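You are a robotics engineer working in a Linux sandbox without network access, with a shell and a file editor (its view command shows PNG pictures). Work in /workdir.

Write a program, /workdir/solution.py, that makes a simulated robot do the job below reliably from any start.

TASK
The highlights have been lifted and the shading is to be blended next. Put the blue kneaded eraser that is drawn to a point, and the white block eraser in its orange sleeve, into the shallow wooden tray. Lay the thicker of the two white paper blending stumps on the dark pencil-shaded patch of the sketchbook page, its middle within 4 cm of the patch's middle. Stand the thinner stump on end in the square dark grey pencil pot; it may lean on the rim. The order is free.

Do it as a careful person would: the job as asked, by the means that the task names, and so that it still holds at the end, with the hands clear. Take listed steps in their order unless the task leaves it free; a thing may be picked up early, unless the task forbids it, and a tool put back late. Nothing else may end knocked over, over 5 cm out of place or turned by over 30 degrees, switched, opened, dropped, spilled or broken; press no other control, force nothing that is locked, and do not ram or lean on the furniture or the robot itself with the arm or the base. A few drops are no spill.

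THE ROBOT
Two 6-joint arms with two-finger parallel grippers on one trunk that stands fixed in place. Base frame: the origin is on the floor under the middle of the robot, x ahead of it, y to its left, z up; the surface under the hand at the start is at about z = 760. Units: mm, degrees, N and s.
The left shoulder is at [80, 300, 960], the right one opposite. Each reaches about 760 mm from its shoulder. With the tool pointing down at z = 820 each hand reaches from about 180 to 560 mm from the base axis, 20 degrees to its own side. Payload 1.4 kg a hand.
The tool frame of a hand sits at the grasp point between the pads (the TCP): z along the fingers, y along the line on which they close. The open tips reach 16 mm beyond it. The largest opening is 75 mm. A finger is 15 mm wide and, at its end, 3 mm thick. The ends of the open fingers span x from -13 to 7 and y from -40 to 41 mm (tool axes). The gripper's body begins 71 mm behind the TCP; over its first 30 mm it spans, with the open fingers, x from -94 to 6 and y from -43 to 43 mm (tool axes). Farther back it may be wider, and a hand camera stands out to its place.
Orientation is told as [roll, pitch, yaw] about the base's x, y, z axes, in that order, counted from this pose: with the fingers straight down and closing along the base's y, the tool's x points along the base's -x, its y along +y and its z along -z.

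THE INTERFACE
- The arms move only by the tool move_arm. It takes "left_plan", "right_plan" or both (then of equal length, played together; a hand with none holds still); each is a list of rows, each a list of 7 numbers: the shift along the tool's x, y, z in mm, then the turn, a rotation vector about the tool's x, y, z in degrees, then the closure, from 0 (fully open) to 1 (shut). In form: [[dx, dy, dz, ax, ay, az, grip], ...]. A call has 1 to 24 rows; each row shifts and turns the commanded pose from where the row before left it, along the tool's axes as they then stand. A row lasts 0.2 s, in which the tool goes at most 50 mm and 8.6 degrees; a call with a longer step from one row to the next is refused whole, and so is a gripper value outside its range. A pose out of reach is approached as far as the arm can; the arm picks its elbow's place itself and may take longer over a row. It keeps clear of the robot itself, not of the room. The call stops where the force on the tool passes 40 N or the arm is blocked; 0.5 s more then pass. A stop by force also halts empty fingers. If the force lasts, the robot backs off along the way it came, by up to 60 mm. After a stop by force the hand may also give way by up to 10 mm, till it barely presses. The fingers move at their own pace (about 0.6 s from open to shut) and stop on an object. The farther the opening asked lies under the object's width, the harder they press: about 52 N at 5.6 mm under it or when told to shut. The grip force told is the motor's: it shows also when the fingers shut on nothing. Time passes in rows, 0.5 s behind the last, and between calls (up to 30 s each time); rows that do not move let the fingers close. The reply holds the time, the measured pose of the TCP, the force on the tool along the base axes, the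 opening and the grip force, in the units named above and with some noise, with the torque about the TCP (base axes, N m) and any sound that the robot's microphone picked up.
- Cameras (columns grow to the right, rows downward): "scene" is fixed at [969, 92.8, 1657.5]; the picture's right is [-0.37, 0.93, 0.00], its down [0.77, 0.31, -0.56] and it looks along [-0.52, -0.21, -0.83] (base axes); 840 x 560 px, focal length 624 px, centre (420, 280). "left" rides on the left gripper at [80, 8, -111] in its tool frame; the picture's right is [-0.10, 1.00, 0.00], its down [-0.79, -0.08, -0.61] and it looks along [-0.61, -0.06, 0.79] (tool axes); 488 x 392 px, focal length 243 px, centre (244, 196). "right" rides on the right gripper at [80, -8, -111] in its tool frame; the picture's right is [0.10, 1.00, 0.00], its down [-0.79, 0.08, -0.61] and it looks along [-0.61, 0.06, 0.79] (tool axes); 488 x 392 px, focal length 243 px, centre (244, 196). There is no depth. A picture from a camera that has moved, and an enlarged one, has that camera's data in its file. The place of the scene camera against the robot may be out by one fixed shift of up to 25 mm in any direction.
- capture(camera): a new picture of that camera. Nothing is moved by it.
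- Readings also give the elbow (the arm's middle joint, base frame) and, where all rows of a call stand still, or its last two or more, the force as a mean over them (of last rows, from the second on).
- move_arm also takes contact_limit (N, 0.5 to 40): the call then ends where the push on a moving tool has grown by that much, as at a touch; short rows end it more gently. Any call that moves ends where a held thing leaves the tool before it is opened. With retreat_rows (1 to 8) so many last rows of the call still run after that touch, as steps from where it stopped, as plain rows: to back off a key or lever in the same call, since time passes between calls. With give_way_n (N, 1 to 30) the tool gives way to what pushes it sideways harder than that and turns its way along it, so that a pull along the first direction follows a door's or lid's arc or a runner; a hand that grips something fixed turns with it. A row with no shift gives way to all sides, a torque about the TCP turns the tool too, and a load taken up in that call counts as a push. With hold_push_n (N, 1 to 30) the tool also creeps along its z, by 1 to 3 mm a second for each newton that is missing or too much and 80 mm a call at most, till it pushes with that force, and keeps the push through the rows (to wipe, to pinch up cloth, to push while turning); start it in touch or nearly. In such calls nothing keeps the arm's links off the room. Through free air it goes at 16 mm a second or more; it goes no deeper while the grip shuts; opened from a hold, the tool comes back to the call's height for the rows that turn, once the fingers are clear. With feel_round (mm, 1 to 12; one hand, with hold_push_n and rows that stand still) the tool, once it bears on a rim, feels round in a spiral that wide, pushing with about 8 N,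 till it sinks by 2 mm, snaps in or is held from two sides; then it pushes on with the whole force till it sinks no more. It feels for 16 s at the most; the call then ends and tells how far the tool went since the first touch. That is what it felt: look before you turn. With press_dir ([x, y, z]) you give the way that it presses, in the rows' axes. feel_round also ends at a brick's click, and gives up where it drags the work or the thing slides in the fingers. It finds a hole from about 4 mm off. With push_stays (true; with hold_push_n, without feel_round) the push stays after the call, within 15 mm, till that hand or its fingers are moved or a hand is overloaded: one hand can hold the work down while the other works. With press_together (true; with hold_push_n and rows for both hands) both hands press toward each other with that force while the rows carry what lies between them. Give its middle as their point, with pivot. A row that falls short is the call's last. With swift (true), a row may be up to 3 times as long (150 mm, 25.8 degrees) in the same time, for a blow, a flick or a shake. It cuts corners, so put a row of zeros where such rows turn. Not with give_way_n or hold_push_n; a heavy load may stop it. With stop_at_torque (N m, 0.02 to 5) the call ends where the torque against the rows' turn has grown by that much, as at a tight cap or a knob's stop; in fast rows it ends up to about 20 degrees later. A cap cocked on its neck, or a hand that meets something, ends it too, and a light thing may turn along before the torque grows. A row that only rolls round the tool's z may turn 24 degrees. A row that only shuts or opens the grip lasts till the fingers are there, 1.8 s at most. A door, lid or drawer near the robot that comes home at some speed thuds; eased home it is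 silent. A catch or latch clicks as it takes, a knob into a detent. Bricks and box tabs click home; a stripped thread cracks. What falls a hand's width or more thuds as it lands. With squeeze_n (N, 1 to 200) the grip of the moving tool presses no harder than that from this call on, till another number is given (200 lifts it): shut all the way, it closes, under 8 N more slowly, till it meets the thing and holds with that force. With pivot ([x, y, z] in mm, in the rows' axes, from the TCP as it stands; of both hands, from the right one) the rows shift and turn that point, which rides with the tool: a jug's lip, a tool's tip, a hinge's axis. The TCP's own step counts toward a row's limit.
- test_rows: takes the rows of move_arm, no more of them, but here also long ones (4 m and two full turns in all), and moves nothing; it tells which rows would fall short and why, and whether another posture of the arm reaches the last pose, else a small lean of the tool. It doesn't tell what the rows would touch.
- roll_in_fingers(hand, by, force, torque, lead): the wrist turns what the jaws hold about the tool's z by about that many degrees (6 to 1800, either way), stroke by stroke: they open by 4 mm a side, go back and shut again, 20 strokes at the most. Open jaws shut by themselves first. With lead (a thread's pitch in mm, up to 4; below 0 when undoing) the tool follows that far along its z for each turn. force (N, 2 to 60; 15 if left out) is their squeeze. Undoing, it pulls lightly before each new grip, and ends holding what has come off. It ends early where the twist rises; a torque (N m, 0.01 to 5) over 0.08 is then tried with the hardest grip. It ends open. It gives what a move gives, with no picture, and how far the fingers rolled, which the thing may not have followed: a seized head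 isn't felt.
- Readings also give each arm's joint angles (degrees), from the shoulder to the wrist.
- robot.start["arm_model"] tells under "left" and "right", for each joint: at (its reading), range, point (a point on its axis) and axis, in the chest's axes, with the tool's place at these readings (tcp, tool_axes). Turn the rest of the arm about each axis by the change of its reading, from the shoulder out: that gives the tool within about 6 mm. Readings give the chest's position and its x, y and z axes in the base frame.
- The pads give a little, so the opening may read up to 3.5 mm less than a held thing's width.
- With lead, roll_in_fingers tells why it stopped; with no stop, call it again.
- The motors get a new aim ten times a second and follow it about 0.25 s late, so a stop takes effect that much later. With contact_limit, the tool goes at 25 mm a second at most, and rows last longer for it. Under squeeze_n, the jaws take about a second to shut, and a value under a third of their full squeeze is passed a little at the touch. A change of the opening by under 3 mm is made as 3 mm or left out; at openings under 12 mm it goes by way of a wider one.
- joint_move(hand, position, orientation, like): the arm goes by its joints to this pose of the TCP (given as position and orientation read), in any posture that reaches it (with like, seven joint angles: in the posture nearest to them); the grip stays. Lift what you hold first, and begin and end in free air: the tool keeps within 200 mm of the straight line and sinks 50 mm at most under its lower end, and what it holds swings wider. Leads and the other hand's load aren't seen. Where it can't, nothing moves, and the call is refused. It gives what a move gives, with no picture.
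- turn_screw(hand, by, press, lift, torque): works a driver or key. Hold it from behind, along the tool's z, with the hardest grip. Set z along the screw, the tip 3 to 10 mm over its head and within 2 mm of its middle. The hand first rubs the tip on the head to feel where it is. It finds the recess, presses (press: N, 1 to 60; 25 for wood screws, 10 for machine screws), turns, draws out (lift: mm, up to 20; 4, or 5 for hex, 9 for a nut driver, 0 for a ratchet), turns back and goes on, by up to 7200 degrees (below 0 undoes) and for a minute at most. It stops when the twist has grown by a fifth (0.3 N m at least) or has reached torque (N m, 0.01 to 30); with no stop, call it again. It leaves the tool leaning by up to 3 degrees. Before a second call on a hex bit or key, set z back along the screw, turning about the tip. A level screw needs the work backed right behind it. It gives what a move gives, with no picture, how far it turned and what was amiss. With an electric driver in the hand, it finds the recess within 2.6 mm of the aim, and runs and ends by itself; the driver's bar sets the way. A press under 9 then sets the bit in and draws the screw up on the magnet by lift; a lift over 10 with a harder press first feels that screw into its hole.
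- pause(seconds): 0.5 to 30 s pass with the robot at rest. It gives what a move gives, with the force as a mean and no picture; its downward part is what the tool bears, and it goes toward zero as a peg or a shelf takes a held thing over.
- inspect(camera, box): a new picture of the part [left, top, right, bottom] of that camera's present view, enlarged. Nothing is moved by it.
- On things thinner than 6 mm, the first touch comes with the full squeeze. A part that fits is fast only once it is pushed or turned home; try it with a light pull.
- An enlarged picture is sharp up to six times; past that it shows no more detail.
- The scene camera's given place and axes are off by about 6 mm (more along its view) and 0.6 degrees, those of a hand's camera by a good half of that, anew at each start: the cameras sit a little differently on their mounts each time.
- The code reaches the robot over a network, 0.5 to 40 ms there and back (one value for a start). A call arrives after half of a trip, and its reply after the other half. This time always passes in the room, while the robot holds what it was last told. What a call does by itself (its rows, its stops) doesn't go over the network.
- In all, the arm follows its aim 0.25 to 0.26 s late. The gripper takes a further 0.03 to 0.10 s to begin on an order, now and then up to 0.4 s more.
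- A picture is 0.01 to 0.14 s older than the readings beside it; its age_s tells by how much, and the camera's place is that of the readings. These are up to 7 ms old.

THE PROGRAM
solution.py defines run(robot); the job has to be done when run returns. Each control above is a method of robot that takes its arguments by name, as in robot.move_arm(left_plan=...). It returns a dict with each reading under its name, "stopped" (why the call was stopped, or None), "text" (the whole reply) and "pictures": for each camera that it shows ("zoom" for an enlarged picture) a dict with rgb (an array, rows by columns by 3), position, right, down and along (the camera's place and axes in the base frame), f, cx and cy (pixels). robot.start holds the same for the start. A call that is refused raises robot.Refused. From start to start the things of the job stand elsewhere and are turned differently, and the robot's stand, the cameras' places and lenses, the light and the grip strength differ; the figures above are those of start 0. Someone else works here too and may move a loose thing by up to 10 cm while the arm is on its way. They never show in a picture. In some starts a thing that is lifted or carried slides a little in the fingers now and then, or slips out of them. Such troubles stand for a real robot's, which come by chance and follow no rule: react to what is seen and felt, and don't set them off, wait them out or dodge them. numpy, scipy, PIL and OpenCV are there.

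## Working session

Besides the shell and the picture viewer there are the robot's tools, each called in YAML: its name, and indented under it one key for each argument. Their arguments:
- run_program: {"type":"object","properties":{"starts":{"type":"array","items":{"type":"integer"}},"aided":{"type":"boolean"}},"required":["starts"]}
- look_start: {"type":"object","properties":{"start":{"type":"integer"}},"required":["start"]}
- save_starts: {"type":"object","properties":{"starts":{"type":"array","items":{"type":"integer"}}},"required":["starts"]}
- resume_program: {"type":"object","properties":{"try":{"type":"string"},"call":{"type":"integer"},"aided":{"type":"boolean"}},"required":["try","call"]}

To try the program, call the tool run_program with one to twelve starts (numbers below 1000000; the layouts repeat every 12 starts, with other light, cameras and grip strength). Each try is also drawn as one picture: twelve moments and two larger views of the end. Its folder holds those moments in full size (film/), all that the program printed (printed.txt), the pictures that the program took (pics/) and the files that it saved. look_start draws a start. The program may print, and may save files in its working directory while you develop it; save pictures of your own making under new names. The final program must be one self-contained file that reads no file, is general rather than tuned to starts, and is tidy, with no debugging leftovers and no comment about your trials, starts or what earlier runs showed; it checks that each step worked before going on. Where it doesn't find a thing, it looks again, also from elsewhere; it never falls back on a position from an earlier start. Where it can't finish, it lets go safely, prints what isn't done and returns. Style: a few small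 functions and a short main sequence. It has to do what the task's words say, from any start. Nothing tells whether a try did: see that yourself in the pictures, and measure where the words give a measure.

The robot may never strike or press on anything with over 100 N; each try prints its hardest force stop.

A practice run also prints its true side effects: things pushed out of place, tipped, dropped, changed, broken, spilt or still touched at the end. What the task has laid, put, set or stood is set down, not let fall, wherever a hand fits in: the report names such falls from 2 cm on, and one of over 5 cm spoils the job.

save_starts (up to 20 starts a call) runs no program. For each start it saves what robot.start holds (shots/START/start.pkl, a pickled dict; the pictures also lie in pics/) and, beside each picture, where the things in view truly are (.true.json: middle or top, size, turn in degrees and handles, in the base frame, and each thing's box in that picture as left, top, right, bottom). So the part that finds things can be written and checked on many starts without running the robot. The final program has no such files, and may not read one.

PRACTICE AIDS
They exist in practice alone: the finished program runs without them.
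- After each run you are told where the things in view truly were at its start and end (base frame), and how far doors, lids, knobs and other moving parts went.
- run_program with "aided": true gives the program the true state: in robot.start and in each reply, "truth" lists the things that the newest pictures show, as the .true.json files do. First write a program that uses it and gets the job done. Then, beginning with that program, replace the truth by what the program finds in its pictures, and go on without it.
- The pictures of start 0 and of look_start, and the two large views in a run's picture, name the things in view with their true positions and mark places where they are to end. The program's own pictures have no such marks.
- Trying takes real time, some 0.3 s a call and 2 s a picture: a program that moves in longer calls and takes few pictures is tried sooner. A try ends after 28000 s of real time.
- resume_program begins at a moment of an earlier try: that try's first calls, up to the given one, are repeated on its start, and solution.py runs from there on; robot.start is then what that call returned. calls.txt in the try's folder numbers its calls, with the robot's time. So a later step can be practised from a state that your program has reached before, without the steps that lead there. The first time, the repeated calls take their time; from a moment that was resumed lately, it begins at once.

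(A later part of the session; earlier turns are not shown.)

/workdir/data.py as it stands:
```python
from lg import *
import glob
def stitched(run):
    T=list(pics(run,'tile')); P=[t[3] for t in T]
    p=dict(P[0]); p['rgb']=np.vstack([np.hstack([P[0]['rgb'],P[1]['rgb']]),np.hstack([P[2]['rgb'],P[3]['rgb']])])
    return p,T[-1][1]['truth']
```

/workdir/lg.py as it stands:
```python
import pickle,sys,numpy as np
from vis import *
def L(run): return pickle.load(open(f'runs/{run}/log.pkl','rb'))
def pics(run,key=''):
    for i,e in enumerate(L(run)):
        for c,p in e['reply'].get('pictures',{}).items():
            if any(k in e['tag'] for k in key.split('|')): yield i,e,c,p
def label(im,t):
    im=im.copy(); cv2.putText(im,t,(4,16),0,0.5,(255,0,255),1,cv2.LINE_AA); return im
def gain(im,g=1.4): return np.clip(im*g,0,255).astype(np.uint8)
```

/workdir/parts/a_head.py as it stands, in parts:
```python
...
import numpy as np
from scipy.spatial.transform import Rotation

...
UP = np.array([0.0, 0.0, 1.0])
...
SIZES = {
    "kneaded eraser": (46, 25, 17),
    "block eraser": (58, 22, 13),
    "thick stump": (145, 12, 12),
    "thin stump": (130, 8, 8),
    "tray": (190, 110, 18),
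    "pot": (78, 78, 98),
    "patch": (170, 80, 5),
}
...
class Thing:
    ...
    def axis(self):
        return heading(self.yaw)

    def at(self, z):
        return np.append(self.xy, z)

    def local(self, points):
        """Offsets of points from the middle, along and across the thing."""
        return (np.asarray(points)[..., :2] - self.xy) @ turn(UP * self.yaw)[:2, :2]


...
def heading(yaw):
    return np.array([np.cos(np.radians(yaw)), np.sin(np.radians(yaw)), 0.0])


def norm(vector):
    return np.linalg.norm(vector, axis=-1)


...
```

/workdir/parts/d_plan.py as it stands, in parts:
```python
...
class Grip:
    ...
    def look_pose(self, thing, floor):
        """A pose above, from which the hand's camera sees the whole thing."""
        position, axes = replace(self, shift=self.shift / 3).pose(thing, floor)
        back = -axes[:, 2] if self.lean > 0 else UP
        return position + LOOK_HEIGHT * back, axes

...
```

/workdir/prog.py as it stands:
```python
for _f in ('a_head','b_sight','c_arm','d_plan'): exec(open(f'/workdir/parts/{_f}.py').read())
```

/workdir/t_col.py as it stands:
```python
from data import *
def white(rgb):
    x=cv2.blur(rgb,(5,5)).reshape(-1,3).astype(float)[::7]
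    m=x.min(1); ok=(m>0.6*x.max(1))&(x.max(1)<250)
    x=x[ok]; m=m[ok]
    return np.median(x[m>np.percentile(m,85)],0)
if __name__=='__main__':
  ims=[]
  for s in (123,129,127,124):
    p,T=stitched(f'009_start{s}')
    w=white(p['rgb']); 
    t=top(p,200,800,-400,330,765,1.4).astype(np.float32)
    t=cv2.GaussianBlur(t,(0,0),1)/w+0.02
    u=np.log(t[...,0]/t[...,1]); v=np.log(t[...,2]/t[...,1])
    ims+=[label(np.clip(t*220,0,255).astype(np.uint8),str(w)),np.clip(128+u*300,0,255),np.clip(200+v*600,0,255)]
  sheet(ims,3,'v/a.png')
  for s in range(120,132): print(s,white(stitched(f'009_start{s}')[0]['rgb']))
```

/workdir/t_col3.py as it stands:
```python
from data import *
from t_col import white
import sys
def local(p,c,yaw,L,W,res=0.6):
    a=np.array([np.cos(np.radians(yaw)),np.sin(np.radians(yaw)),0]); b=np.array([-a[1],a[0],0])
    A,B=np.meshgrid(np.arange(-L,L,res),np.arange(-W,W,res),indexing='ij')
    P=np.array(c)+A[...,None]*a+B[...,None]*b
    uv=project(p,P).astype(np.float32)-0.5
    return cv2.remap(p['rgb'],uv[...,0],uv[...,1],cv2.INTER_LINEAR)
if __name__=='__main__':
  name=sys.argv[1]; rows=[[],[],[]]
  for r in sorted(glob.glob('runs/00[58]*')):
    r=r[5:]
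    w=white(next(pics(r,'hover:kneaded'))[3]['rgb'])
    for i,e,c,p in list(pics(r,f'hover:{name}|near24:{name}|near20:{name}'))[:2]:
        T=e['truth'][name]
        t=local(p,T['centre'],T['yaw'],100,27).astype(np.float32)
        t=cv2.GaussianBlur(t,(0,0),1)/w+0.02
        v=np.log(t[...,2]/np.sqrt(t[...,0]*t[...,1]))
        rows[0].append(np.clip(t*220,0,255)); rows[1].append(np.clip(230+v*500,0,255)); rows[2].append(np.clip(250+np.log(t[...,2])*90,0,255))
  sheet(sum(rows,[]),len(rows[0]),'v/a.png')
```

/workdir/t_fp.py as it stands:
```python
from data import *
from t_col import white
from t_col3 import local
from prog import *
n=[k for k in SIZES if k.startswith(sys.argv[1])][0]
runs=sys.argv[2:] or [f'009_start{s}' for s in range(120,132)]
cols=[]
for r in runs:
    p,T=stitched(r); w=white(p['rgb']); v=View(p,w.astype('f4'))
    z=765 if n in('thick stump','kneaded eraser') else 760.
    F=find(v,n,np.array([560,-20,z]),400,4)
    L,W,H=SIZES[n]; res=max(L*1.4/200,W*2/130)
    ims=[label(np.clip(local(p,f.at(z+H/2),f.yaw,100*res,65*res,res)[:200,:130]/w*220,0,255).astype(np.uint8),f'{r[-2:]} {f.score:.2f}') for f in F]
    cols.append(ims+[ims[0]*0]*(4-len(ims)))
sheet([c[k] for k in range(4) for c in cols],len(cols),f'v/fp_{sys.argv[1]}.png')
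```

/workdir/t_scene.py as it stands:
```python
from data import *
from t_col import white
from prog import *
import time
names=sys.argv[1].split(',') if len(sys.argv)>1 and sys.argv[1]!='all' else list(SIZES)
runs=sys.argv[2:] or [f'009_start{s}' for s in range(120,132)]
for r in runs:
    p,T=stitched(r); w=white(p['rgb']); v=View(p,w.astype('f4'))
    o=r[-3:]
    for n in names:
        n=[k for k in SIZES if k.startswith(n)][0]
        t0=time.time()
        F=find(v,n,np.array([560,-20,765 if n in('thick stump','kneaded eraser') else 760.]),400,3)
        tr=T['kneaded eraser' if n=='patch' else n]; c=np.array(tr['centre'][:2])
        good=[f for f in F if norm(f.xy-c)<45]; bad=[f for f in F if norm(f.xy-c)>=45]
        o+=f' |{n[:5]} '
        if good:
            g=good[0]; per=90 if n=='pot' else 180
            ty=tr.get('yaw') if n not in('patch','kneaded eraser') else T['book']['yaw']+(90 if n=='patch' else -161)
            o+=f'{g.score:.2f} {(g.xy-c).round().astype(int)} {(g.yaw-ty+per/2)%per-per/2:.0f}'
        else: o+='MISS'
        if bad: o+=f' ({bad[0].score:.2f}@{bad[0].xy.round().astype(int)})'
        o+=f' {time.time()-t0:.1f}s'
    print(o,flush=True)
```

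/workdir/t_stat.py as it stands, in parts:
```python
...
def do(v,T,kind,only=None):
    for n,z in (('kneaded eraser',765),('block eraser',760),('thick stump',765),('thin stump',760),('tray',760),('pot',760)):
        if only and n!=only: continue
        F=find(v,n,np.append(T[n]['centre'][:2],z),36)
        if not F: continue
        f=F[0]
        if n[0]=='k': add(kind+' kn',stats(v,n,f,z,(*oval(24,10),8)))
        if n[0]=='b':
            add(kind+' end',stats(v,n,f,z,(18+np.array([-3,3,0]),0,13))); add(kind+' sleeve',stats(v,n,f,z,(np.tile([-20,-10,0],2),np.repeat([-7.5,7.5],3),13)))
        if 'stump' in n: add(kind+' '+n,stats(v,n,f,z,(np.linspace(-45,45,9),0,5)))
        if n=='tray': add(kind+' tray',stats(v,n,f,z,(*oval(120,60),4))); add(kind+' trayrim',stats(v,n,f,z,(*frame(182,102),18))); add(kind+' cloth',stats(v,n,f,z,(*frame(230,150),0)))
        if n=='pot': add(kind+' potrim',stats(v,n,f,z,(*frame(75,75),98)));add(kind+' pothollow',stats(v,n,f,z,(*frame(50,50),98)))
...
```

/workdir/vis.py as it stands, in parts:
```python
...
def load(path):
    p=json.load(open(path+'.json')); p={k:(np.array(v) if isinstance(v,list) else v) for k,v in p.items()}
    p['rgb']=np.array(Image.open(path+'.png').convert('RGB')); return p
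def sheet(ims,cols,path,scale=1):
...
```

```bash
cd /workdir && cat > parts/b_sight.py <<'E'
# ---------------------------------------------------------------- finding things in pictures

Colour = namedtuple("Colour", "light red blue")  # logarithms of blue, red / green and blue / red


class View:
    """A picture whose colours can be read at points of the room."""

    def __init__(self, picture, tint):
        self.origin = np.array(picture["position"], "f4")
        right, down, along = (np.array(picture[key]) for key in ("right", "down", "along"))
        self.lens = np.column_stack([picture["f"] * right + picture["cx"] * along,
                                     picture["f"] * down + picture["cy"] * along, along]).astype("f4")
        rgb = cv2.GaussianBlur(picture["rgb"].astype("f4"), (0, 0), 1) / tint
        red, green, blue = cv2.split(np.log(rgb / np.percentile(rgb[..., 1], 90) + 0.025))
        self.layers = np.array([blue, red - green, blue - red], "f4")
        self.layers[:, [0, -1], :] = self.layers[:, :, [0, -1]] = np.nan

    def pixels(self, points):
        rays = (points.astype("f4") - self.origin) @ self.lens
        return (rays[..., :2] / np.maximum(rays[..., 2:], 1)).astype("i4")

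    def hide(self, points):
        """Blank out a convex body and what lies behind it."""
        mask = cv2.fillConvexPoly(np.zeros(self.layers.shape[1:], "u1"), cv2.convexHull(self.pixels(points)), 1)
        self.layers[:, cv2.dilate(mask, np.ones((7, 7))) > 0] = np.nan

    def colours(self, points):
        _, rows, columns = self.layers.shape
        column, row = np.moveaxis(self.pixels(points), -1, 0)
        index = row.clip(0, rows - 1) * columns + column.clip(0, columns - 1)
        return Colour(*self.layers.reshape(3, -1).take(index, 1))


def tint_of(picture):
    """The colour that white paper has in this light."""
    rgb = cv2.blur(picture["rgb"], (5, 5)).reshape(-1, 3).astype("f4")
    rgb = rgb[(rgb.min(1) > 0.6 * rgb.max(1)) & (rgb.max(1) < 250)]
    white = np.median(rgb[rgb.min(1) >= np.percentile(rgb.min(1), 85)], 0)
    return white / white[1]


def within(value, low, high, soft):
    return np.clip(np.minimum(value - low, high - value) / soft + 0.5, 0, 1)


def exceeds(more, less, by):
    return np.tanh(np.maximum(more - less, 0) / by)


def share(evidence):
    """The mean of evidence from 0 to 1; what is out of sight neither speaks for nor much against."""
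    return np.where(np.isnan(evidence), 0.7, evidence).mean(-1)


def grey(colour):
    return within(colour.red, -0.15, 0.22, 0.1) * within(colour.blue, -0.55, 0.25, 0.2)


def pale(colour):
    return grey(colour) * within(colour.light, -1.6, 9, 0.4)


def teal(colour):
    return within(colour.red, -0.42, -0.14, 0.08) * within(colour.blue, 0.07, 0.55, 0.08)


def wood(colour):
    return within(colour.red, 0.1, 0.48, 0.08) * within(colour.blue, -1.15, -0.24, 0.15)


def oval(length, width, count=16):
    angles = np.linspace(0, 2 * np.pi, count, endpoint=False)
    return length / 2 * np.cos(angles), width / 2 * np.sin(angles)


def frame(length, width, count=24):
    along, across = oval(2, 2, count)
    reach = np.maximum(abs(along), abs(across))
    return length / 2 * along / reach, width / 2 * across / reach


def stump_likeness(probe, length, width, height):
    """A pale ridge that differs from what lies on either side, and ends at its tips."""
    def ridge(along):
        core = probe(along, 0, height / 2)
        for side in (-1, 1):
            flank, rim, beside = (probe(along, side * (width / 2 + out), height / 2) for out in (-1.7, 0.7, 2.5))
            lighter, tinted = exceeds(core.light, rim.light, 0.12), exceeds(abs(core.blue - beside.blue), 0, 0.05)
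            yield pale(core) * grey(flank) * (0.6 * lighter + 0.25 * tinted + 0.15 * np.maximum(lighter, tinted))

    left, right = ridge(np.linspace(-1, 1, 11) * (length / 2 - 1.6 * width))
    beyond = np.minimum(*ridge(np.array([-10, -5, 0, 0, 5, 10]) + np.repeat([-0.5, 0.5], 3) * length))
    return share(left) * share(right) * (0.5 + 0.5 * share(1 - beyond))


def kneaded_likeness(probe, length, width, height):
    """A teal drop whose point lies along its axis."""
    def drop(out):
        along, across = oval(length + out, width + out, 20)
        return teal(probe(along, across * (1 - 0.7 * along / (length + out)), height / 2))

    ends = [share(teal(probe(np.array(along), 0, height / 2))) for along in ((10, 13, 16), (-18, -15))]
    return ends[0] * ends[1] * share(drop(-10)) ** 2 * share(1 - drop(9)) ** 2


def block_likeness(probe, length, width, height):
    """A white end, an even, redder sleeve with light lettering, and a white strip at the other end."""
    end = probe(np.tile([12, 25], 4), np.repeat([-7.5, -3, 3, 7.5], 2), height)
    around = probe(np.tile([17, 34], 4), np.array([-17, -8, -14, -3, 14, 3, 17, 8]), height)
    left, letters, right = (probe(np.linspace(-21, 4, 7), across, height) for across in (-7.5, 0, 7.5))
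    white = np.nan_to_num(end.red.mean(-1, keepdims=True))
    sleeve = [share(exceeds(strip.red, white, 0.08) * within(strip.red, 0, 0.7, 0.1)) for strip in (left, right)]
    darker = np.maximum(left.light.mean(-1), right.light.mean(-1))
    lettering = np.nan_to_num(exceeds(letters.light.mean(-1), darker, 0.1), nan=0.7)
    butt = share(grey(probe(-27.5, np.array([-7, 0, 7]), height)))
    return (share(pale(end)) ** 2 * sleeve[0] * sleeve[1] * (0.5 + 0.5 * lettering) * (0.7 + 0.3 * butt)
            * (0.4 + 0.6 * share(exceeds(end.light, around.light, 0.3))))


def tray_likeness(probe, length, width, height):
    inside = wood(probe(*frame(length - 12, width - 12, 40), height))
    floor = wood(probe(*frame(length / 2, width / 2, 12), 4))
    outside = wood(probe(*frame(length + 16, width + 16, 40), height))
    return share(inside) * share(floor) * share(1 - outside)


def pot_likeness(probe, length, width, height):
    """A dark grey box with a darker hollow, among things of other colours."""
    def dark(colour):
        return grey(colour) * within(colour.light, -9, -0.8, 0.4)

    rim, hollow = probe(*frame(length - 4, width - 4), height), probe(*frame(length - 22, width - 22), height)
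    base = probe(*frame(length - 10, width - 10), 4)
    outside = [share(1 - dark(probe(*frame(length + 14, width + 14), level))) for level in (0, height)]
    return (share(dark(rim)) * share(dark(base)) * share(dark(hollow))
            * (0.3 + 0.7 * share(exceeds(rim.light, hollow.light, 0.2))) * np.minimum(1, np.sqrt(sum(outside))))


def patch_likeness(probe, length, width, height):
    """A dark half oval on the light page; its straight side is on the left."""
    angles = np.radians(np.linspace(10, 170, 20))
    inside, outside = (probe((length / 2 + out) * np.cos(angles), width / 2 - (width + out) * np.sin(angles), height)
                       for out in (-12, 6))
    along = np.linspace(-0.4, 0.4, 9) * length
    straight, edge = probe(along, width / 2 - 7, height), probe(along, width / 2 + 9, height)
    return (share(grey(inside) * pale(outside) * exceeds(outside.light, inside.light, 0.4))
            * share(grey(straight)) * (0.5 + 0.5 * share(1 - grey(edge))))


def stump_middle(probe, length, width, height):
    core, ring = probe(0, 0, height / 2), probe(*oval(width + 3, width + 3, 8), height / 2)
    return pale(core)[:, 0] * exceeds(core.light[:, 0], np.fmin.reduce(ring.light, -1), 0.4)


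def coloured_middle(colour):
    return lambda probe, length, width, height: colour(probe(0, 0, height / 2))[:, 0]


# How each thing looks, the colour of its middle, and the step of the search for it.
LOOKS = {
    "kneaded eraser": (kneaded_likeness, coloured_middle(teal), 3),
    "block eraser": (block_likeness, lambda probe, *size: pale(probe(*oval(36, 36), 13)).max(-1), 3.5),
    "thick stump": (stump_likeness, stump_middle, 3),
    "thin stump": (stump_likeness, stump_middle, 2.5),
    "tray": (tray_likeness, None, 10),
    "pot": (pot_likeness, coloured_middle(grey), 6),
    "patch": (patch_likeness, None, 9),
}


def prober(view, name, middles, axis):
    """Reads colours at offsets from places of a thing. Across a stump means across the line of sight."""
    side = np.cross(view.origin - middles if "stump" in name else UP, axis).reshape(-1, 1, 3)
    side, middles = (side / norm(side)[..., None]).astype("f4"), middles[:, None].astype("f4")

    def probe(along, across, up):
        along, across, up = np.atleast_1d(*np.broadcast_arrays(along, across, up))
        return view.colours(middles + (np.outer(along, axis) + np.outer(up, UP)).astype("f4") + across[:, None].astype("f4") * side)

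    return probe


def square(middle, reach, spacing):
    offsets = np.arange(-int(reach / spacing), int(reach / spacing) + 1) * spacing
    return middle + np.array(list(product(offsets, offsets, [0])))


def best_fits(view, name, middles, yaws):
    scores = np.array([LOOKS[name][0](prober(view, name, middles, heading(yaw)), *SIZES[name]) for yaw in yaws])
    return scores.max(0), yaws[scores.argmax(0)]


def find(view, name, middle, reach, count=1):
    """The places near a point on a level surface that look most like the thing, the best first."""
    _, sieve, spacing = LOOKS[name]
    length, width, height = SIZES[name]
    turn_step = min(15, 130 * spacing / length * 1.6)
    middles = square(middle, reach, spacing)
    middles = middles[np.isfinite(view.colours(middles + UP * height / 2).light)]
    if sieve and len(middles):
        middles = middles[sieve(prober(view, name, middles, heading(0)), *SIZES[name]) > 0.25]
    if not len(middles):
        return []
    span = 360 if "eraser" in name or name == "patch" else 90 if name == "pot" else 180
    scores, yaws = best_fits(view, name, middles, np.arange(0, span, turn_step))
    found = []
    for _ in range(count + 2):
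        best = scores.argmax()
        near = square(middles[best], max(8, 1.5 * spacing), spacing / 4)
        fine, fine_yaws = best_fits(view, name, near, yaws[best] + np.linspace(-1, 1, 9) * turn_step)
        top = fine >= 0.97 * fine.max()
        found.append(Thing(name, near[top, :2].mean(0), fine_yaws[top].mean(), fine.max()))
        scores[(abs(found[-1].local(middles)) < [length / 2 + 20, width / 2 + 8]).all(-1)] = 0
    return sorted(found, key=lambda thing: -thing.score)[:count]


E
sed -i "s/View(p,w.astype('f4'))/View(p,tint_of(p))/" t_scene.py t_fp.py
python t_scene.py kne,block,pot,patch >o1 & python t_scene.py thick,thin,tray > o2; wait; cat o1 o2
```

```text
120 |knead 0.91 [  5 -23] 12 (0.49@[ 783 -283]) 0.1s |block 1.00 [  6 -17] 2 (0.60@[292 -69]) 1.5s |pot 0.44 [  8 -17] 2 (0.39@[ 233 -228]) 0.3s |patch 0.72 [ 16 -21] -1 (0.55@[ 499 -273]) 0.6s
121 |knead 0.97 [-22  -7] 6 (0.64@[ 750 -402]) 0.1s |block 1.00 [-27  -4] 1 (0.47@[ 458 -233]) 1.4s |pot 0.62 [-26  -6] -1 (0.43@[239 -23]) 0.3s |patch 0.72 [-20 -25] -1 (0.41@[ 479 -227]) 0.5s
122 |knead 0.94 [ -4 -17] 9 (0.55@[ 738 -279]) 0.1s |block 1.00 [ -1 -17] 1 (0.56@[ 440 -276]) 1.4s |pot 0.61 [ -4 -15] -3 (0.18@[ 194 -368]) 0.3s |patch 0.77 [  6 -18] -1 (0.67@[ 443 -200]) 0.5s
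123 |knead 1.00 [  2 -16] 9 (0.56@[ 804 -231]) 0.1s |block 0.81 [  0 -16] -1 (0.59@[276  66]) 1.4s |pot 0.61 [ -1 -18] -0 (0.56@[233 144]) 0.3s |patch 0.83 [  7 -22] -2 (0.42@[ 522 -196]) 0.6s
124 |knead 1.00 [-13  15] -2 (0.69@[609 318]) 0.1s |block 0.88 [-19  14] -1 (0.64@[752 169]) 1.7s |pot 0.77 [-17  16] 1 (0.31@[162  24]) 0.4s |patch 0.83 [-9 15] -1 (0.51@[713 130]) 0.6s
125 |knead 1.00 [  0 -26] 9 (0.54@[ 811 -224]) 0.1s |block 0.89 [ -2 -21] -2 (0.58@[ 522 -238]) 1.5s |pot 0.70 [ -2 -21] 0 (0.56@[233  40]) 0.3s |patch 0.81 [  7 -31] -4 (0.45@[ 504 -166]) 0.6s
126 |knead 1.00 [ -7 -10] 9 (0.48@[ 787 -200]) 0.1s |block 1.00 [-10  -4] 0 (0.55@[ 514 -221]) 1.5s |pot 0.48 [-7 -2] 1 (0.47@[219  37]) 0.3s |patch 0.78 [ -2 -13] -2 (0.63@[ 490 -163]) 0.6s
127 |knead 0.89 [ -5 -11] -4 (0.76@[ 770 -165]) 0.1s |block 1.00 [-2 -5] 1 (0.55@[ 542 -136]) 1.5s |pot 0.79 [-2 -8] -0 (0.48@[226 -71]) 0.3s |patch 0.65 [ -2 -35] -4 (0.61@[ 492 -204]) 0.5s
128 |knead 1.00 [ 13 -21] -1 (0.20@[ 768 -123]) 0.1s |block 1.00 [ 11 -28] -1 (0.49@[552 -98]) 1.5s |pot 0.45 [  4 -25] 2 (0.55@[250 -80]) 0.3s |patch 0.79 [ 16 -25] -1 (0.61@[ 504 -166]) 0.5s
129 |knead 1.00 [-27  -7] 11 (0.56@[ 702 -164]) 0.1s |block 1.00 [-31  -2] -1 (0.54@[206  55]) 1.4s |pot 0.47 [-26  -4] -2 (0.35@[162 -36]) 0.3s |patch 0.93 [-24 -14] -0 (0.44@[ 533 -252]) 0.5s
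130 |knead 0.97 [-14 -16] 1 (0.04@[ 341 -165]) 0.1s |block 1.00 [-19  -7] -1 (0.53@[531 -39]) 1.3s |pot 0.66 [-14  -7] -2 (0.46@[ 173 -412]) 0.3s |patch 0.72 [ -8 -16] -2 (0.68@[ 479 -106]) 0.5s
131 |knead 0.99 [10 10] -9 (0.68@[721  -1]) 0.1s |block 1.00 [ 8 13] -2 (0.54@[476 -13]) 1.2s |pot 0.47 [13 13] 1 (0.31@[ 191 -107]) 0.3s |patch 0.72 [17 12] -0 (0.62@[454 -79]) 0.5s
120 |thick MISS (0.74@[ 248 -172]) 2.5s |thin  1.00 [  5 -17] 0 (0.64@[685 -74]) 3.3s |tray 0.92 [  3 -21] -1 (0.34@[734 321]) 0.5s
121 |thick 0.71 [-23  -8] -0 (0.45@[ 471 -221]) 2.0s |thin  0.92 [-33  -4] -1 (0.67@[ 430 -332]) 2.4s |tray 0.98 [-30  -6] -1 (0.29@[634 382]) 0.4s
122 |thick 0.65 [ -6 -21] -0 (0.50@[516   2]) 2.3s |thin  1.00 [ -3 -17] -0 (0.67@[ 404 -347]) 2.9s |tray 0.99 [ -4 -19] -0 (0.27@[155  10]) 0.4s
123 |thick 0.64 [  9 -22] 0 (0.64@[ 210 -380]) 2.6s |thin  1.00 [ -1 -17] -0 (0.67@[ 456 -298]) 3.3s |tray 1.00 [ -2 -18] -1 (0.35@[542 360]) 0.4s
124 |thick 0.79 [-14  12] 0 (0.52@[623 107]) 2.0s |thin  0.99 [-23  15] 1 (0.79@[658 -16]) 2.8s |tray 0.94 [-13  10] 0 (0.50@[157 392]) 0.4s
125 |thick 0.72 [  0 -32] -0 (0.48@[644  85]) 2.4s |thin  1.00 [ -3 -21] 0 (0.70@[ 455 -307]) 2.9s |tray 0.99 [ -2 -18] 0 (0.32@[476 376]) 0.4s
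126 |thick 0.72 [-12 -14] 1 (0.45@[587  60]) 2.1s |thin  1.00 [-9 -4] -0 (0.64@[ 441 -289]) 2.7s |tray 1.00 [-14  -2] -1 (0.28@[509 355]) 0.4s
127 |thick 0.75 [ -6 -14] -1 (0.53@[606   7]) 2.1s |thin  1.00 [-1 -6] -0 (0.63@[ 445 -335]) 2.7s |tray 0.96 [-10  -7] -1 (0.26@[350 115]) 0.4s
128 |thick 0.77 [  8 -19] -2 (0.43@[ 502 -184]) 2.2s |thin  1.00 [  5 -27] 0 (0.71@[ 462 -290]) 2.9s |tray 1.00 [ 10 -26] -1 (0.26@[854 388]) 0.4s
129 |thick 0.83 [-30  -5] 1 (0.44@[ 527 -155]) 2.3s |thin  1.00 [-31  -1] 1 (0.85@[ 382 -220]) 3.0s |tray 0.95 [-35  -4] -0 (0.55@[465 290]) 0.4s
130 |thick 0.78 [-13 -17] 1 (0.91@[ 167 -370]) 2.1s |thin  1.00 [-19  -5] 0 (0.88@[ 156 -370]) 2.8s |tray 0.94 [-18 -13] 2 (0.29@[854 278]) 0.4s
131 |thick 0.77 [8 9] 1 (0.71@[644 166]) 2.1s |thin  1.00 [ 7 15] 0 (0.68@[628 186]) 2.7s |tray 0.96 [ 6 10] -1 (0.34@[370 155]) 0.4s
```

```bash
cd /workdir && python -c "
from data import *
from t_col import white
from t_col3 import local
OFF=pickle.load(open('off.pkl','rb'))
ims=[]
for s in (121,128,129,124):
    r=f'009_start{s}'; p,T=stitched(r); w=white(p['rgb'])
    c=np.array(T['kneaded eraser']['centre']); c[:2]+=OFF[r]['kneaded eraser']; c[2]=765
    im=np.clip(local(p,c,T['book']['yaw']-180,70,120,0.3)/w*200,0,255).astype(np.uint8)
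    for a in range(-60,70,20): cv2.line(im,(0,int((a+70)/.3)),(12,int((a+70)/.3)),(255,0,0)); cv2.putText(im,str(a),(14,int((a+70)/.3)+4),0,.4,(255,0,0))
    for a in range(-100,110,20): cv2.line(im,(int((a+120)/.3),450),(int((a+120)/.3),466),(255,0,0)); cv2.putText(im,str(a),(int((a+120)/.3)-12,445),0,.4,(255,0,0))
    A=np.radians(np.linspace(0,180,20))
    for a in A: cv2.circle(im,(int((120+85*np.cos(a))/.3),int((70-28+80*np.sin(a))/.3)),2,(0,0,255),-1)
    ims.append(im)
sheet(ims,2,'v/a.png')
"; python - <<'E'
import json
d=json.load(open('/workdir/start0/pics/000_scene.json')); print({k:v for k,v in d.items() if k not in('right','down','along')})
E
ls /workdir /workdir/start0 /workdir/start0/pics
```

```text
{'position': [969.0, 92.8, 1657.5], 'f': 623.8, 'cx': 420.0, 'cy': 280.0, 'age_s': 0.086}
/workdir:
data.py
exp_pot.py
kin.py
lg.py
mk_exp.sh
o1
o2
off.pkl
parts
pics
prog.py
runs
shots
solution.py
start0
t_col.py
t_col2.py
t_col3.py
t_fp.py
t_fric.py
t_kin.py
t_off.py
t_plan.py
t_scene.py
t_stat.py
t_v.py
truth.py
v
vis.py

/workdir/start0:
pics

/workdir/start0/pics:
000_left.json
000_left.png
000_right.json
000_right.png
000_scene.json
000_scene.png
```

View /workdir/v/a.png

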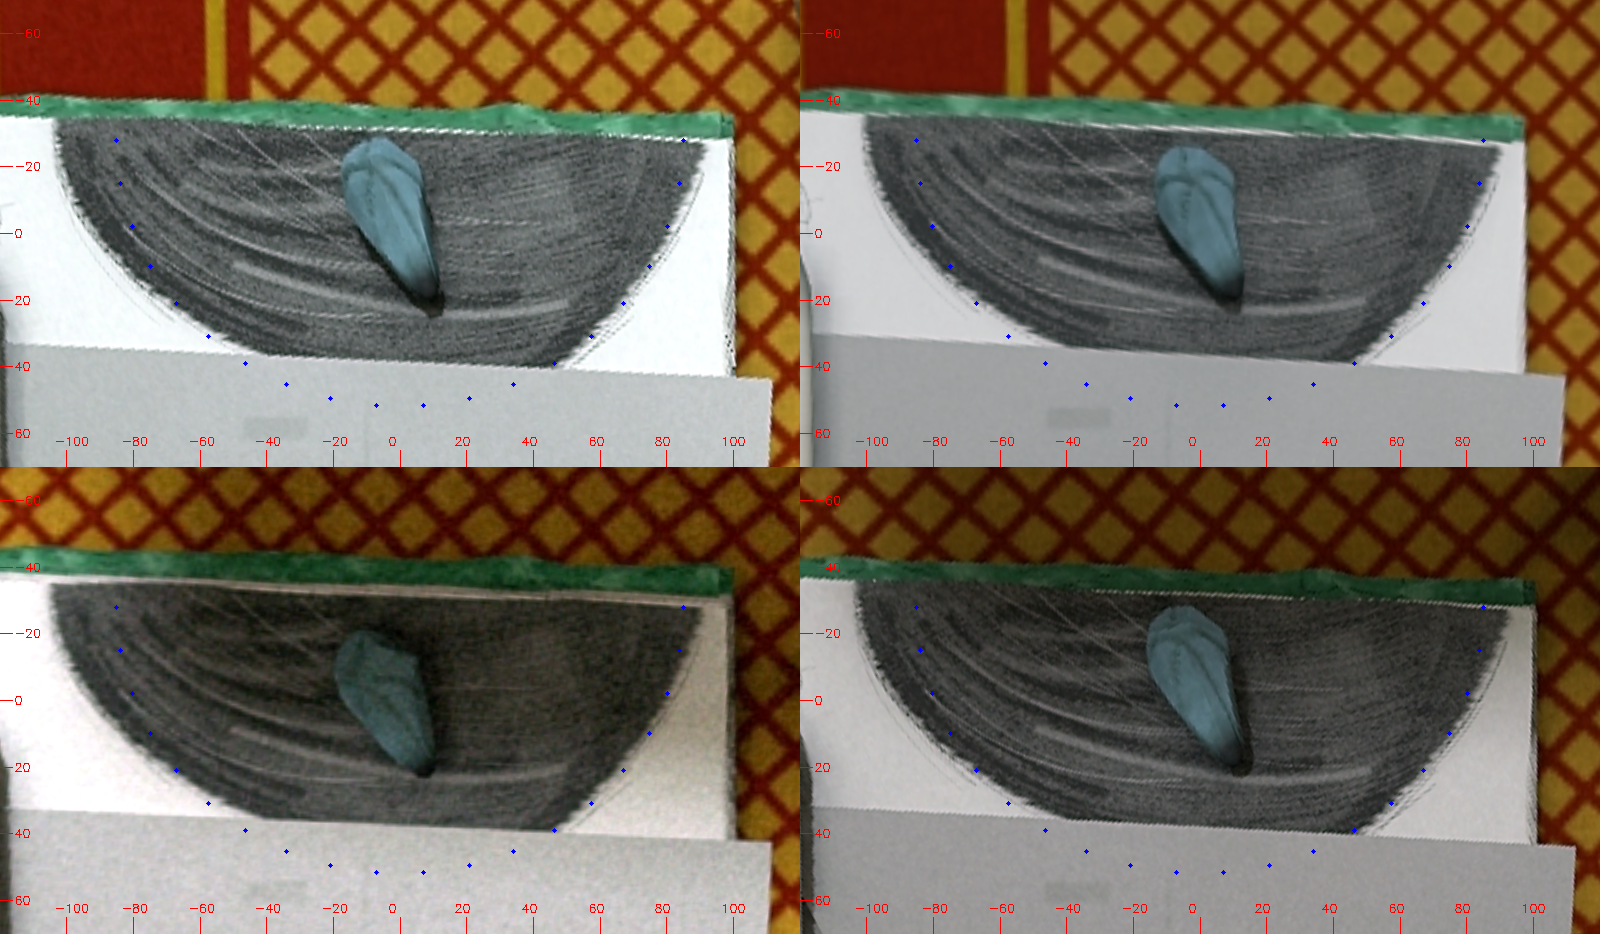

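View /workdir/start0/pics/000_scene.png

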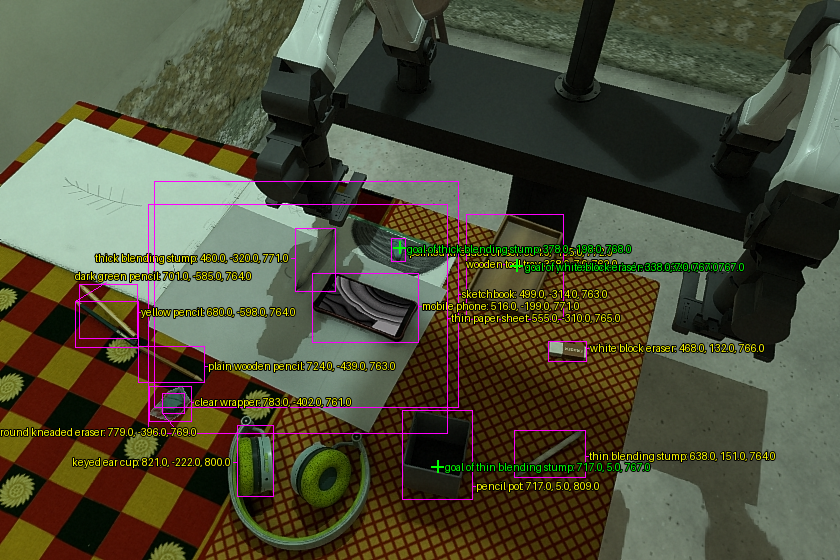

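```bash
cd /workdir && python - <<'E'
s=open('parts/b_sight.py').read()
def rep(a,b,new):
    global s
    i=s.index(a); j=s.index(b,i+1)
    s=s[:i]+new+s[j:]
rep('def share(','def grey(','''def share(evidence, parts=1):
    """The mean of evidence from 0 to 1, multiplied over its parts. What is out of sight says little."""
    evidence = np.where(np.isnan(evidence), 0.75, evidence)
    return evidence.reshape(len(evidence), parts, -1).mean(-1).prod(-1)


''')
rep('def oval(','def frame(','''def cloth(colour):
    return within(colour.blue, -9, -1, 0.2)


def oval(length, width, count=16):
    angles = np.linspace(0, 2 * np.pi, count, endpoint=False) - np.pi / 4
    return length / 2 * np.cos(angles), width / 2 * np.sin(angles)


''')
rep('def stump_likeness','def block_likeness','''def stump_likeness(probe, length, width, height):
    """A pale ridge that differs from what lies on either side, and ends in darker tips."""
    def ridge(along):
        core = probe(along, 0, height / 2)
        for side in (-1, 1):
            flank, rim, beside = (probe(along, side * (width / 2 + out), height / 2) for out in (-1.7, 0.7, 2.5))
            lighter, tinted = exceeds(core.light, rim.light, 0.1), exceeds(abs(core.blue - beside.blue), 0, 0.04)
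            yield pale(core) * grey(flank) * (0.35 * lighter + 0.15 * tinted + 0.5 * np.maximum(lighter, tinted))

    ends = np.repeat([-1, 1], 2)
    left, right = ridge(np.linspace(-1, 1, 12) * (length / 2 - 1.6 * width))
    beyond = np.minimum(*ridge(ends * (length / 2 + np.tile([4, 10], 2))))
    tips = probe(ends * (length / 2 - np.tile([4, 7], 2)), 0, height / 2)
    shaft = probe(ends * (length / 2 - np.tile([24, 30], 2)), 0, height / 2)
    return (share(left * right, 2) ** 0.75 * (0.6 + 0.4 * share(1 - beyond))
            * (0.6 + 0.4 * share(grey(tips) * exceeds(shaft.light, tips.light, 0.25))))


def kneaded_likeness(probe, length, width, height):
    """A teal drop whose point lies along its axis."""
    def drop(out):
        along, across = oval(length + out, width + out, 20)
        return probe(along, across * (1 - 0.7 * along / (length + out)), height / 2)

    inside = drop(-11)
    strength = share(within(inside.red, -0.38, -0.19, 0.06))
    return share(teal(inside), 4) * share(1 - teal(drop(10)), 4) * (0.6 + 0.4 * strength)


''')
rep('def pot_likeness','def stump_middle','''def pot_likeness(probe, length, width, height):
    """A dark grey box with a darker hollow, among things of other colours."""
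    def dark(colour):
        return grey(colour) * within(colour.light, -9, -0.6, 0.4)

    rim, hollow = probe(*frame(length - 3, width - 3), height), probe(*frame(length - 16, width - 16), height)
    base = probe(*frame(length - 10, width - 10), 4)
    outside = [share(1 - dark(probe(*frame(length + 14, width + 14), level))) for level in (0, height)]
    return (share(dark(rim)) * share(dark(base)) * share(dark(hollow))
            * (0.3 + 0.7 * share(exceeds(rim.light, hollow.light, 0.1))) * np.minimum(1, np.sqrt(sum(outside))))


def patch_likeness(probe, length, width, height):
    """A dark half oval on the light page, whose straight side, on its left, is the page's edge."""
    angles = np.radians(np.linspace(8, 172, 21))
    inside, outside = (probe((length / 2 + out) * np.cos(angles),
                             width / 2 - np.minimum((width + 10 + out) * np.sin(angles), width + out), height)
                       for out in (-7, 6))
    along = np.linspace(-0.4, 0.4, 9) * length
    straight, edge = probe(along, width / 2 - 7, height), probe(along, width / 2 + 7, height)
    return (share(grey(inside) * pale(outside) * exceeds(outside.light, inside.light, 0.3), 3)
            * share(grey(straight)) * (0.4 + 0.6 * share(1 - grey(edge))))


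''')
rep('def find(','    if sieve','''def table_outline(view):
    """The outline round all that shows the table's cloth."""
    points = square(DESK, 800, 8)
    side = int(np.sqrt(len(points)))
    seen = cv2.blur(np.nan_to_num(cloth(view.colours(points))).reshape(side, side), (5, 5))
    return cv2.convexHull(points[seen.ravel() > 0.5, :2].astype("f4"))


def find(view, name, middle, reach, count=1, outline=None):
    """The places near a point on a level surface that look most like the thing, the best first."""
    _, sieve, spacing = LOOKS[name]
    length, width, height = SIZES[name]
    turn_step = min(15, 130 * spacing / length * 1.6)
    middles = square(middle, reach, spacing)
    middles = middles[np.isfinite(view.colours(middles + UP * height / 2).light)]
    if outline is not None:
        middles = middles[[cv2.pointPolygonTest(outline, tuple(m[:2]), True) > -25 for m in middles]]
''')
open('parts/b_sight.py','w').write(s)
E
sed -i 's/"patch": (170, 80, 5)/"patch": (195, 70, 5)/; s/^UP = /DESK = np.array([500.0, 0.0, TABLE])  # the middle of what the arms can reach\nUP = /' parts/a_head.py
python - <<'E'
import re
for f in ('t_scene.py','t_fp.py'):
    s=open('/workdir/'+f).read()
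    s=s.replace("v=View(p,tint_of(p))","v=View(p,tint_of(p)); ol=table_outline(v)").replace("400,3)","400,3,ol)").replace("400,4)","400,4,ol)")
    open('/workdir/'+f,'w').write(s)
E
python t_scene.py kne,block,pot,patch >o1 & python t_scene.py thick,thin > o2; wait; cat o1 o2 | sed -E 's/ [0-9.]+s//g'
```

```text
Traceback (most recent call last):
  File "/workdir/t_scene.py", line 13, in <module>
    F=find(v,n,np.array([560,-20,765 if n in('thick stump','kneaded eraser') else 760.]),400,3,ol)
  File "<string>", line 221, in find
cv2.error: OpenCV(4.12.0) :-1: error: (-5:Bad argument) in function 'pointPolygonTest'
> Overload resolution failed:
>  - Can't parse 'pt'. Sequence item with index 0 has a wrong type
>  - Can't parse 'pt'. Sequence item with index 0 has a wrong type

Traceback (most recent call last):
  File "/workdir/t_scene.py", line 13, in <module>
    F=find(v,n,np.array([560,-20,765 if n in('thick stump','kneaded eraser') else 760.]),400,3,ol)
  File "<string>", line 221, in find
cv2.error: OpenCV(4.12.0) :-1: error: (-5:Bad argument) in function 'pointPolygonTest'
> Overload resolution failed:
>  - Can't parse 'pt'. Sequence item with index 0 has a wrong type
>  - Can't parse 'pt'. Sequence item with index 0 has a wrong type
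```

```bash
cd /workdir && python - <<'E'
s=open('parts/b_sight.py').read()
s=s.replace('''    return cv2.convexHull(points[seen.ravel() > 0.5, :2].astype("f4"))''','''    return Delaunay(cv2.convexHull(points[seen.ravel() > 0.25, :2].astype("f4"))[:, 0])''')
s=s.replace('''middles[[cv2.pointPolygonTest(outline, tuple(m[:2]), True) > -25 for m in middles]]''','''middles[outline.find_simplex(middles[:, :2]) >= 0]''')
open('parts/b_sight.py','w').write(s)
E
sed -i 's/^from scipy.spatial.transform/from scipy.spatial import Delaunay\nfrom scipy.spatial.transform/' parts/a_head.py
python t_scene.py kne,block,pot,patch >o1 & python t_scene.py thick,thin > o2; wait; cat o1 o2 | sed -E 's/ [0-9.]+s//g'
```

```text
120 |knead 0.89 [ 10 -21] 16 (0.27@[ 783 -286]) |block 1.00 [  6 -17] 2 (0.60@[292 -69]) |pot 0.47 [  6 -20] 1 (0.43@[247  92]) |patch 0.87 [  8 -31] -3 (0.42@[ 504 -222])
121 |knead 1.00 [-24  -6] -5 (0.30@[ 750 -399]) |block 1.00 [-27  -4] 1 (0.47@[ 458 -233]) |pot 0.60 [-26  -6] -1 (0.50@[245 -20]) |patch 0.87 [-24 -15] -3 (0.31@[ 479 -199])
122 |knead 0.94 [ -4 -17] 7 (0.28@[ 738 -280]) |block 1.00 [ -1 -17] 1 (0.56@[ 440 -276]) |pot 0.56 [ -3 -15] -3 (0.18@[ 254 -416]) |patch 0.98 [ -1 -23] -3 (0.39@[ 450 -211])
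123 |knead 1.00 [  2 -16] 9 (0.40@[ 808 -233]) |block 0.81 [  0 -16] -1 (0.59@[276  66]) |pot 0.59 [ -2 -18] -0 (0.41@[269 122]) |patch 0.98 [  0 -24] -4 (0.36@[ 504 -166])
124 |knead 1.00 [-13  15] -1 (0.45@[609 318]) |block 0.88 [-19  14] -1 (0.67@[752 169]) |pot 0.80 [-14  18] 1 (0.34@[173  91]) |patch 0.94 [-15   9] -3 (0.27@[720 122])
125 |knead 1.00 [  1 -26] 13 (0.26@[ 808 -224]) |block 0.89 [ -2 -21] -2 (0.58@[ 522 -238]) |pot 0.73 [ -2 -21] 0 (0.44@[253  90]) |patch 0.98 [  0 -32] -1 (0.33@[ 506 -171])
126 |knead 1.00 [ -7 -10] 7 (0.45@[ 791 -203]) |block 1.00 [-10  -4] 0 (0.55@[ 514 -221]) |pot 0.47 [-8 -8] 1 (0.39@[248  51]) |patch 0.98 [ -9 -16] -3 (0.35@[ 497 -156])
127 |knead 0.91 [ -8 -11] -7 (0.58@[ 774 -167]) |block 1.00 [-2 -5] 1 (0.55@[ 542 -136]) |pot 0.76 [-1 -9] -0 (0.42@[253 -73]) |patch 0.87 [ -6 -18] -4 (0.25@[ 497 -202])
128 |knead 1.00 [ 13 -21] -0 (0.17@[ 768 -109]) |block 1.00 [ 11 -28] -1 (0.49@[552 -98]) |pot 0.42 [  3 -25] 2 (0.45@[269 -42]) |patch 0.97 [ 10 -29] -3 (0.24@[ 510 -164])
129 |knead 1.00 [-26  -7] 7 (0.36@[ 716 -225]) |block 1.00 [-31  -2] -1 (0.54@[206  55]) |pot 0.47 [-26  -4] -2 (0.27@[ 545 -134]) |patch 1.00 [-35  -7] -3 (0.21@[ 517 -261])
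130 |knead 0.94 [-14 -14] -10 (0.00@[345 -60]) |block 1.00 [-19  -7] -1 (0.53@[531 -39]) |pot 0.70 [-14  -8] 0 (0.35@[256 -50]) |patch 0.87 [-14 -21] -2 (0.28@[ 486 -112])
131 |knead 1.00 [10 11] -10 (0.45@[722  -3]) |block 1.00 [ 8 13] -2 (0.54@[476 -13]) |pot 0.55 [12 16] 1 (0.24@[ 290 -128]) |patch 0.87 [8 3] -3 (0.30@[459 -83])
120 |thick 0.61 [  7 -25] 1 (0.76@[ 245 -167]) |thin  0.98 [  6 -18] 0 (0.64@[ 455 -354])
121 |thick 0.75 [-26  -8] 0 (0.53@[ 787 -419]) |thin  0.87 [-30  -4] 0 (0.72@[ 424 -332])
122 |thick 0.64 [ -5 -18] -0 (0.59@[ 814 -122]) |thin  0.94 [ -4 -17] 0 (0.70@[ 398 -347])
123 |thick 0.65 [ -3 -19] -1 (0.53@[601 312]) |thin  0.99 [ -1 -17] -0 (0.70@[ 453 -298])
124 |thick 0.80 [-17  13] -0 (0.58@[752 217]) |thin  0.99 [-23  14] 2 (0.79@[659 -16])
125 |thick 0.77 [  0 -30] 0 (0.53@[625 290]) |thin  0.99 [ -3 -21] 0 (0.74@[ 454 -307])
126 |thick 0.79 [ -9 -13] 0 (0.53@[690 309]) |thin  0.99 [-9 -4] -0 (0.71@[ 442 -289])
127 |thick 0.78 [ -7 -14] -1 (0.53@[ 803 -399]) |thin  0.98 [-1 -6] 0 (0.68@[ 440 -335])
128 |thick 0.80 [  7 -18] -0 (0.53@[ 761 -144]) |thin  0.93 [  6 -27] 0 (0.74@[ 456 -290])
129 |thick 0.84 [-29  -6] 1 (0.53@[ 754 -266]) |thin  0.99 [-31  -1] 1 (0.86@[ 382 -218])
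130 |thick 0.80 [-15 -18] 1 (0.53@[773 338]) |thin  0.98 [-19  -5] 0 (0.64@[ 432 -238])
131 |thick 0.82 [8 9] 1 (0.61@[652 157]) |thin  0.99 [ 7 15] 0 (0.70@[ 405 -208])
```

```bash
cd /workdir && cat > t_comp.py <<'E'
from data import *
from prog import *
import prog
n=[k for k in SIZES if k.startswith(sys.argv[1])][0]
_share=share
for s in range(120,132):
    p,T=stitched(f'009_start{s}'); v=View(p,tint_of(p)); z=765 if n in('thick stump','kneaded eraser') else 760.
    f=find(v,n,np.append(T[n]['centre'][:2],z),36)[0]
    out=[]
    def sh(e,parts=1):
        r=_share(e,parts); out.append(round(float(r[0]),2)); return r
    prog.share=sh
    LOOKS[n][0](prober(v,n,f.at(z)[None],f.axis),*SIZES[n]); prog.share=_share
    print(s,round(f.score,2),out)
E
python t_comp.py pot; python t_comp.py thick; python t_fp.py thick 009_start120 009_start122 009_start124 009_start131; python t_fp.py pot 009_start120 009_start126 009_start128 009_start129; python -c "
from PIL import Image; import numpy as np
Image.fromarray(np.hstack([np.array(Image.open(f'v/fp_{n}.png'))[:400] for n in ('thick','pot')])).resize((1560,600)).save('v/a.png')"
```

```text
120 0.46 [0.62, 0.54, 1.0, 0.51, 0.96, 1.0]
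121 0.62 [0.6, 0.58, 0.96, 0.71, 0.91, 0.99]
122 0.56 [0.62, 0.56, 0.95, 0.61, 0.96, 1.0]
123 0.57 [0.81, 0.79, 0.92, 0.79, 0.87, 1.0]
124 0.84 [0.68, 0.79, 1.0, 1.0, 0.87, 0.99]
125 0.7 [0.55, 0.7, 0.96, 0.79, 0.93, 1.0]
126 0.47 [0.55, 0.58, 0.96, 0.54, 0.92, 1.0]
127 0.74 [0.64, 0.62, 0.94, 0.87, 0.92, 1.0]
128 0.42 [0.7, 0.77, 0.96, 0.66, 0.82, 0.7]
129 0.51 [0.76, 0.89, 0.95, 0.61, 0.87, 1.0]
130 0.69 [0.58, 0.58, 1.0, 0.83, 0.82, 0.99]
131 0.55 [0.58, 0.62, 0.97, 0.74, 0.75, 1.0]
120 0.62 [0.54, 0.97, 0.98]
121 0.76 [0.72, 0.81, 0.99]
122 0.64 [0.55, 0.94, 0.94]
123 0.67 [0.6, 0.94, 0.91]
124 0.8 [0.77, 0.81, 0.99]
125 0.77 [0.72, 0.98, 0.99]
126 0.77 [0.71, 0.95, 0.99]
127 0.77 [0.75, 0.87, 0.97]
128 0.79 [0.73, 0.95, 0.99]
129 0.85 [0.84, 0.9, 0.98]
130 0.81 [0.81, 0.95, 0.95]
131 0.81 [0.8, 0.93, 0.98]
```

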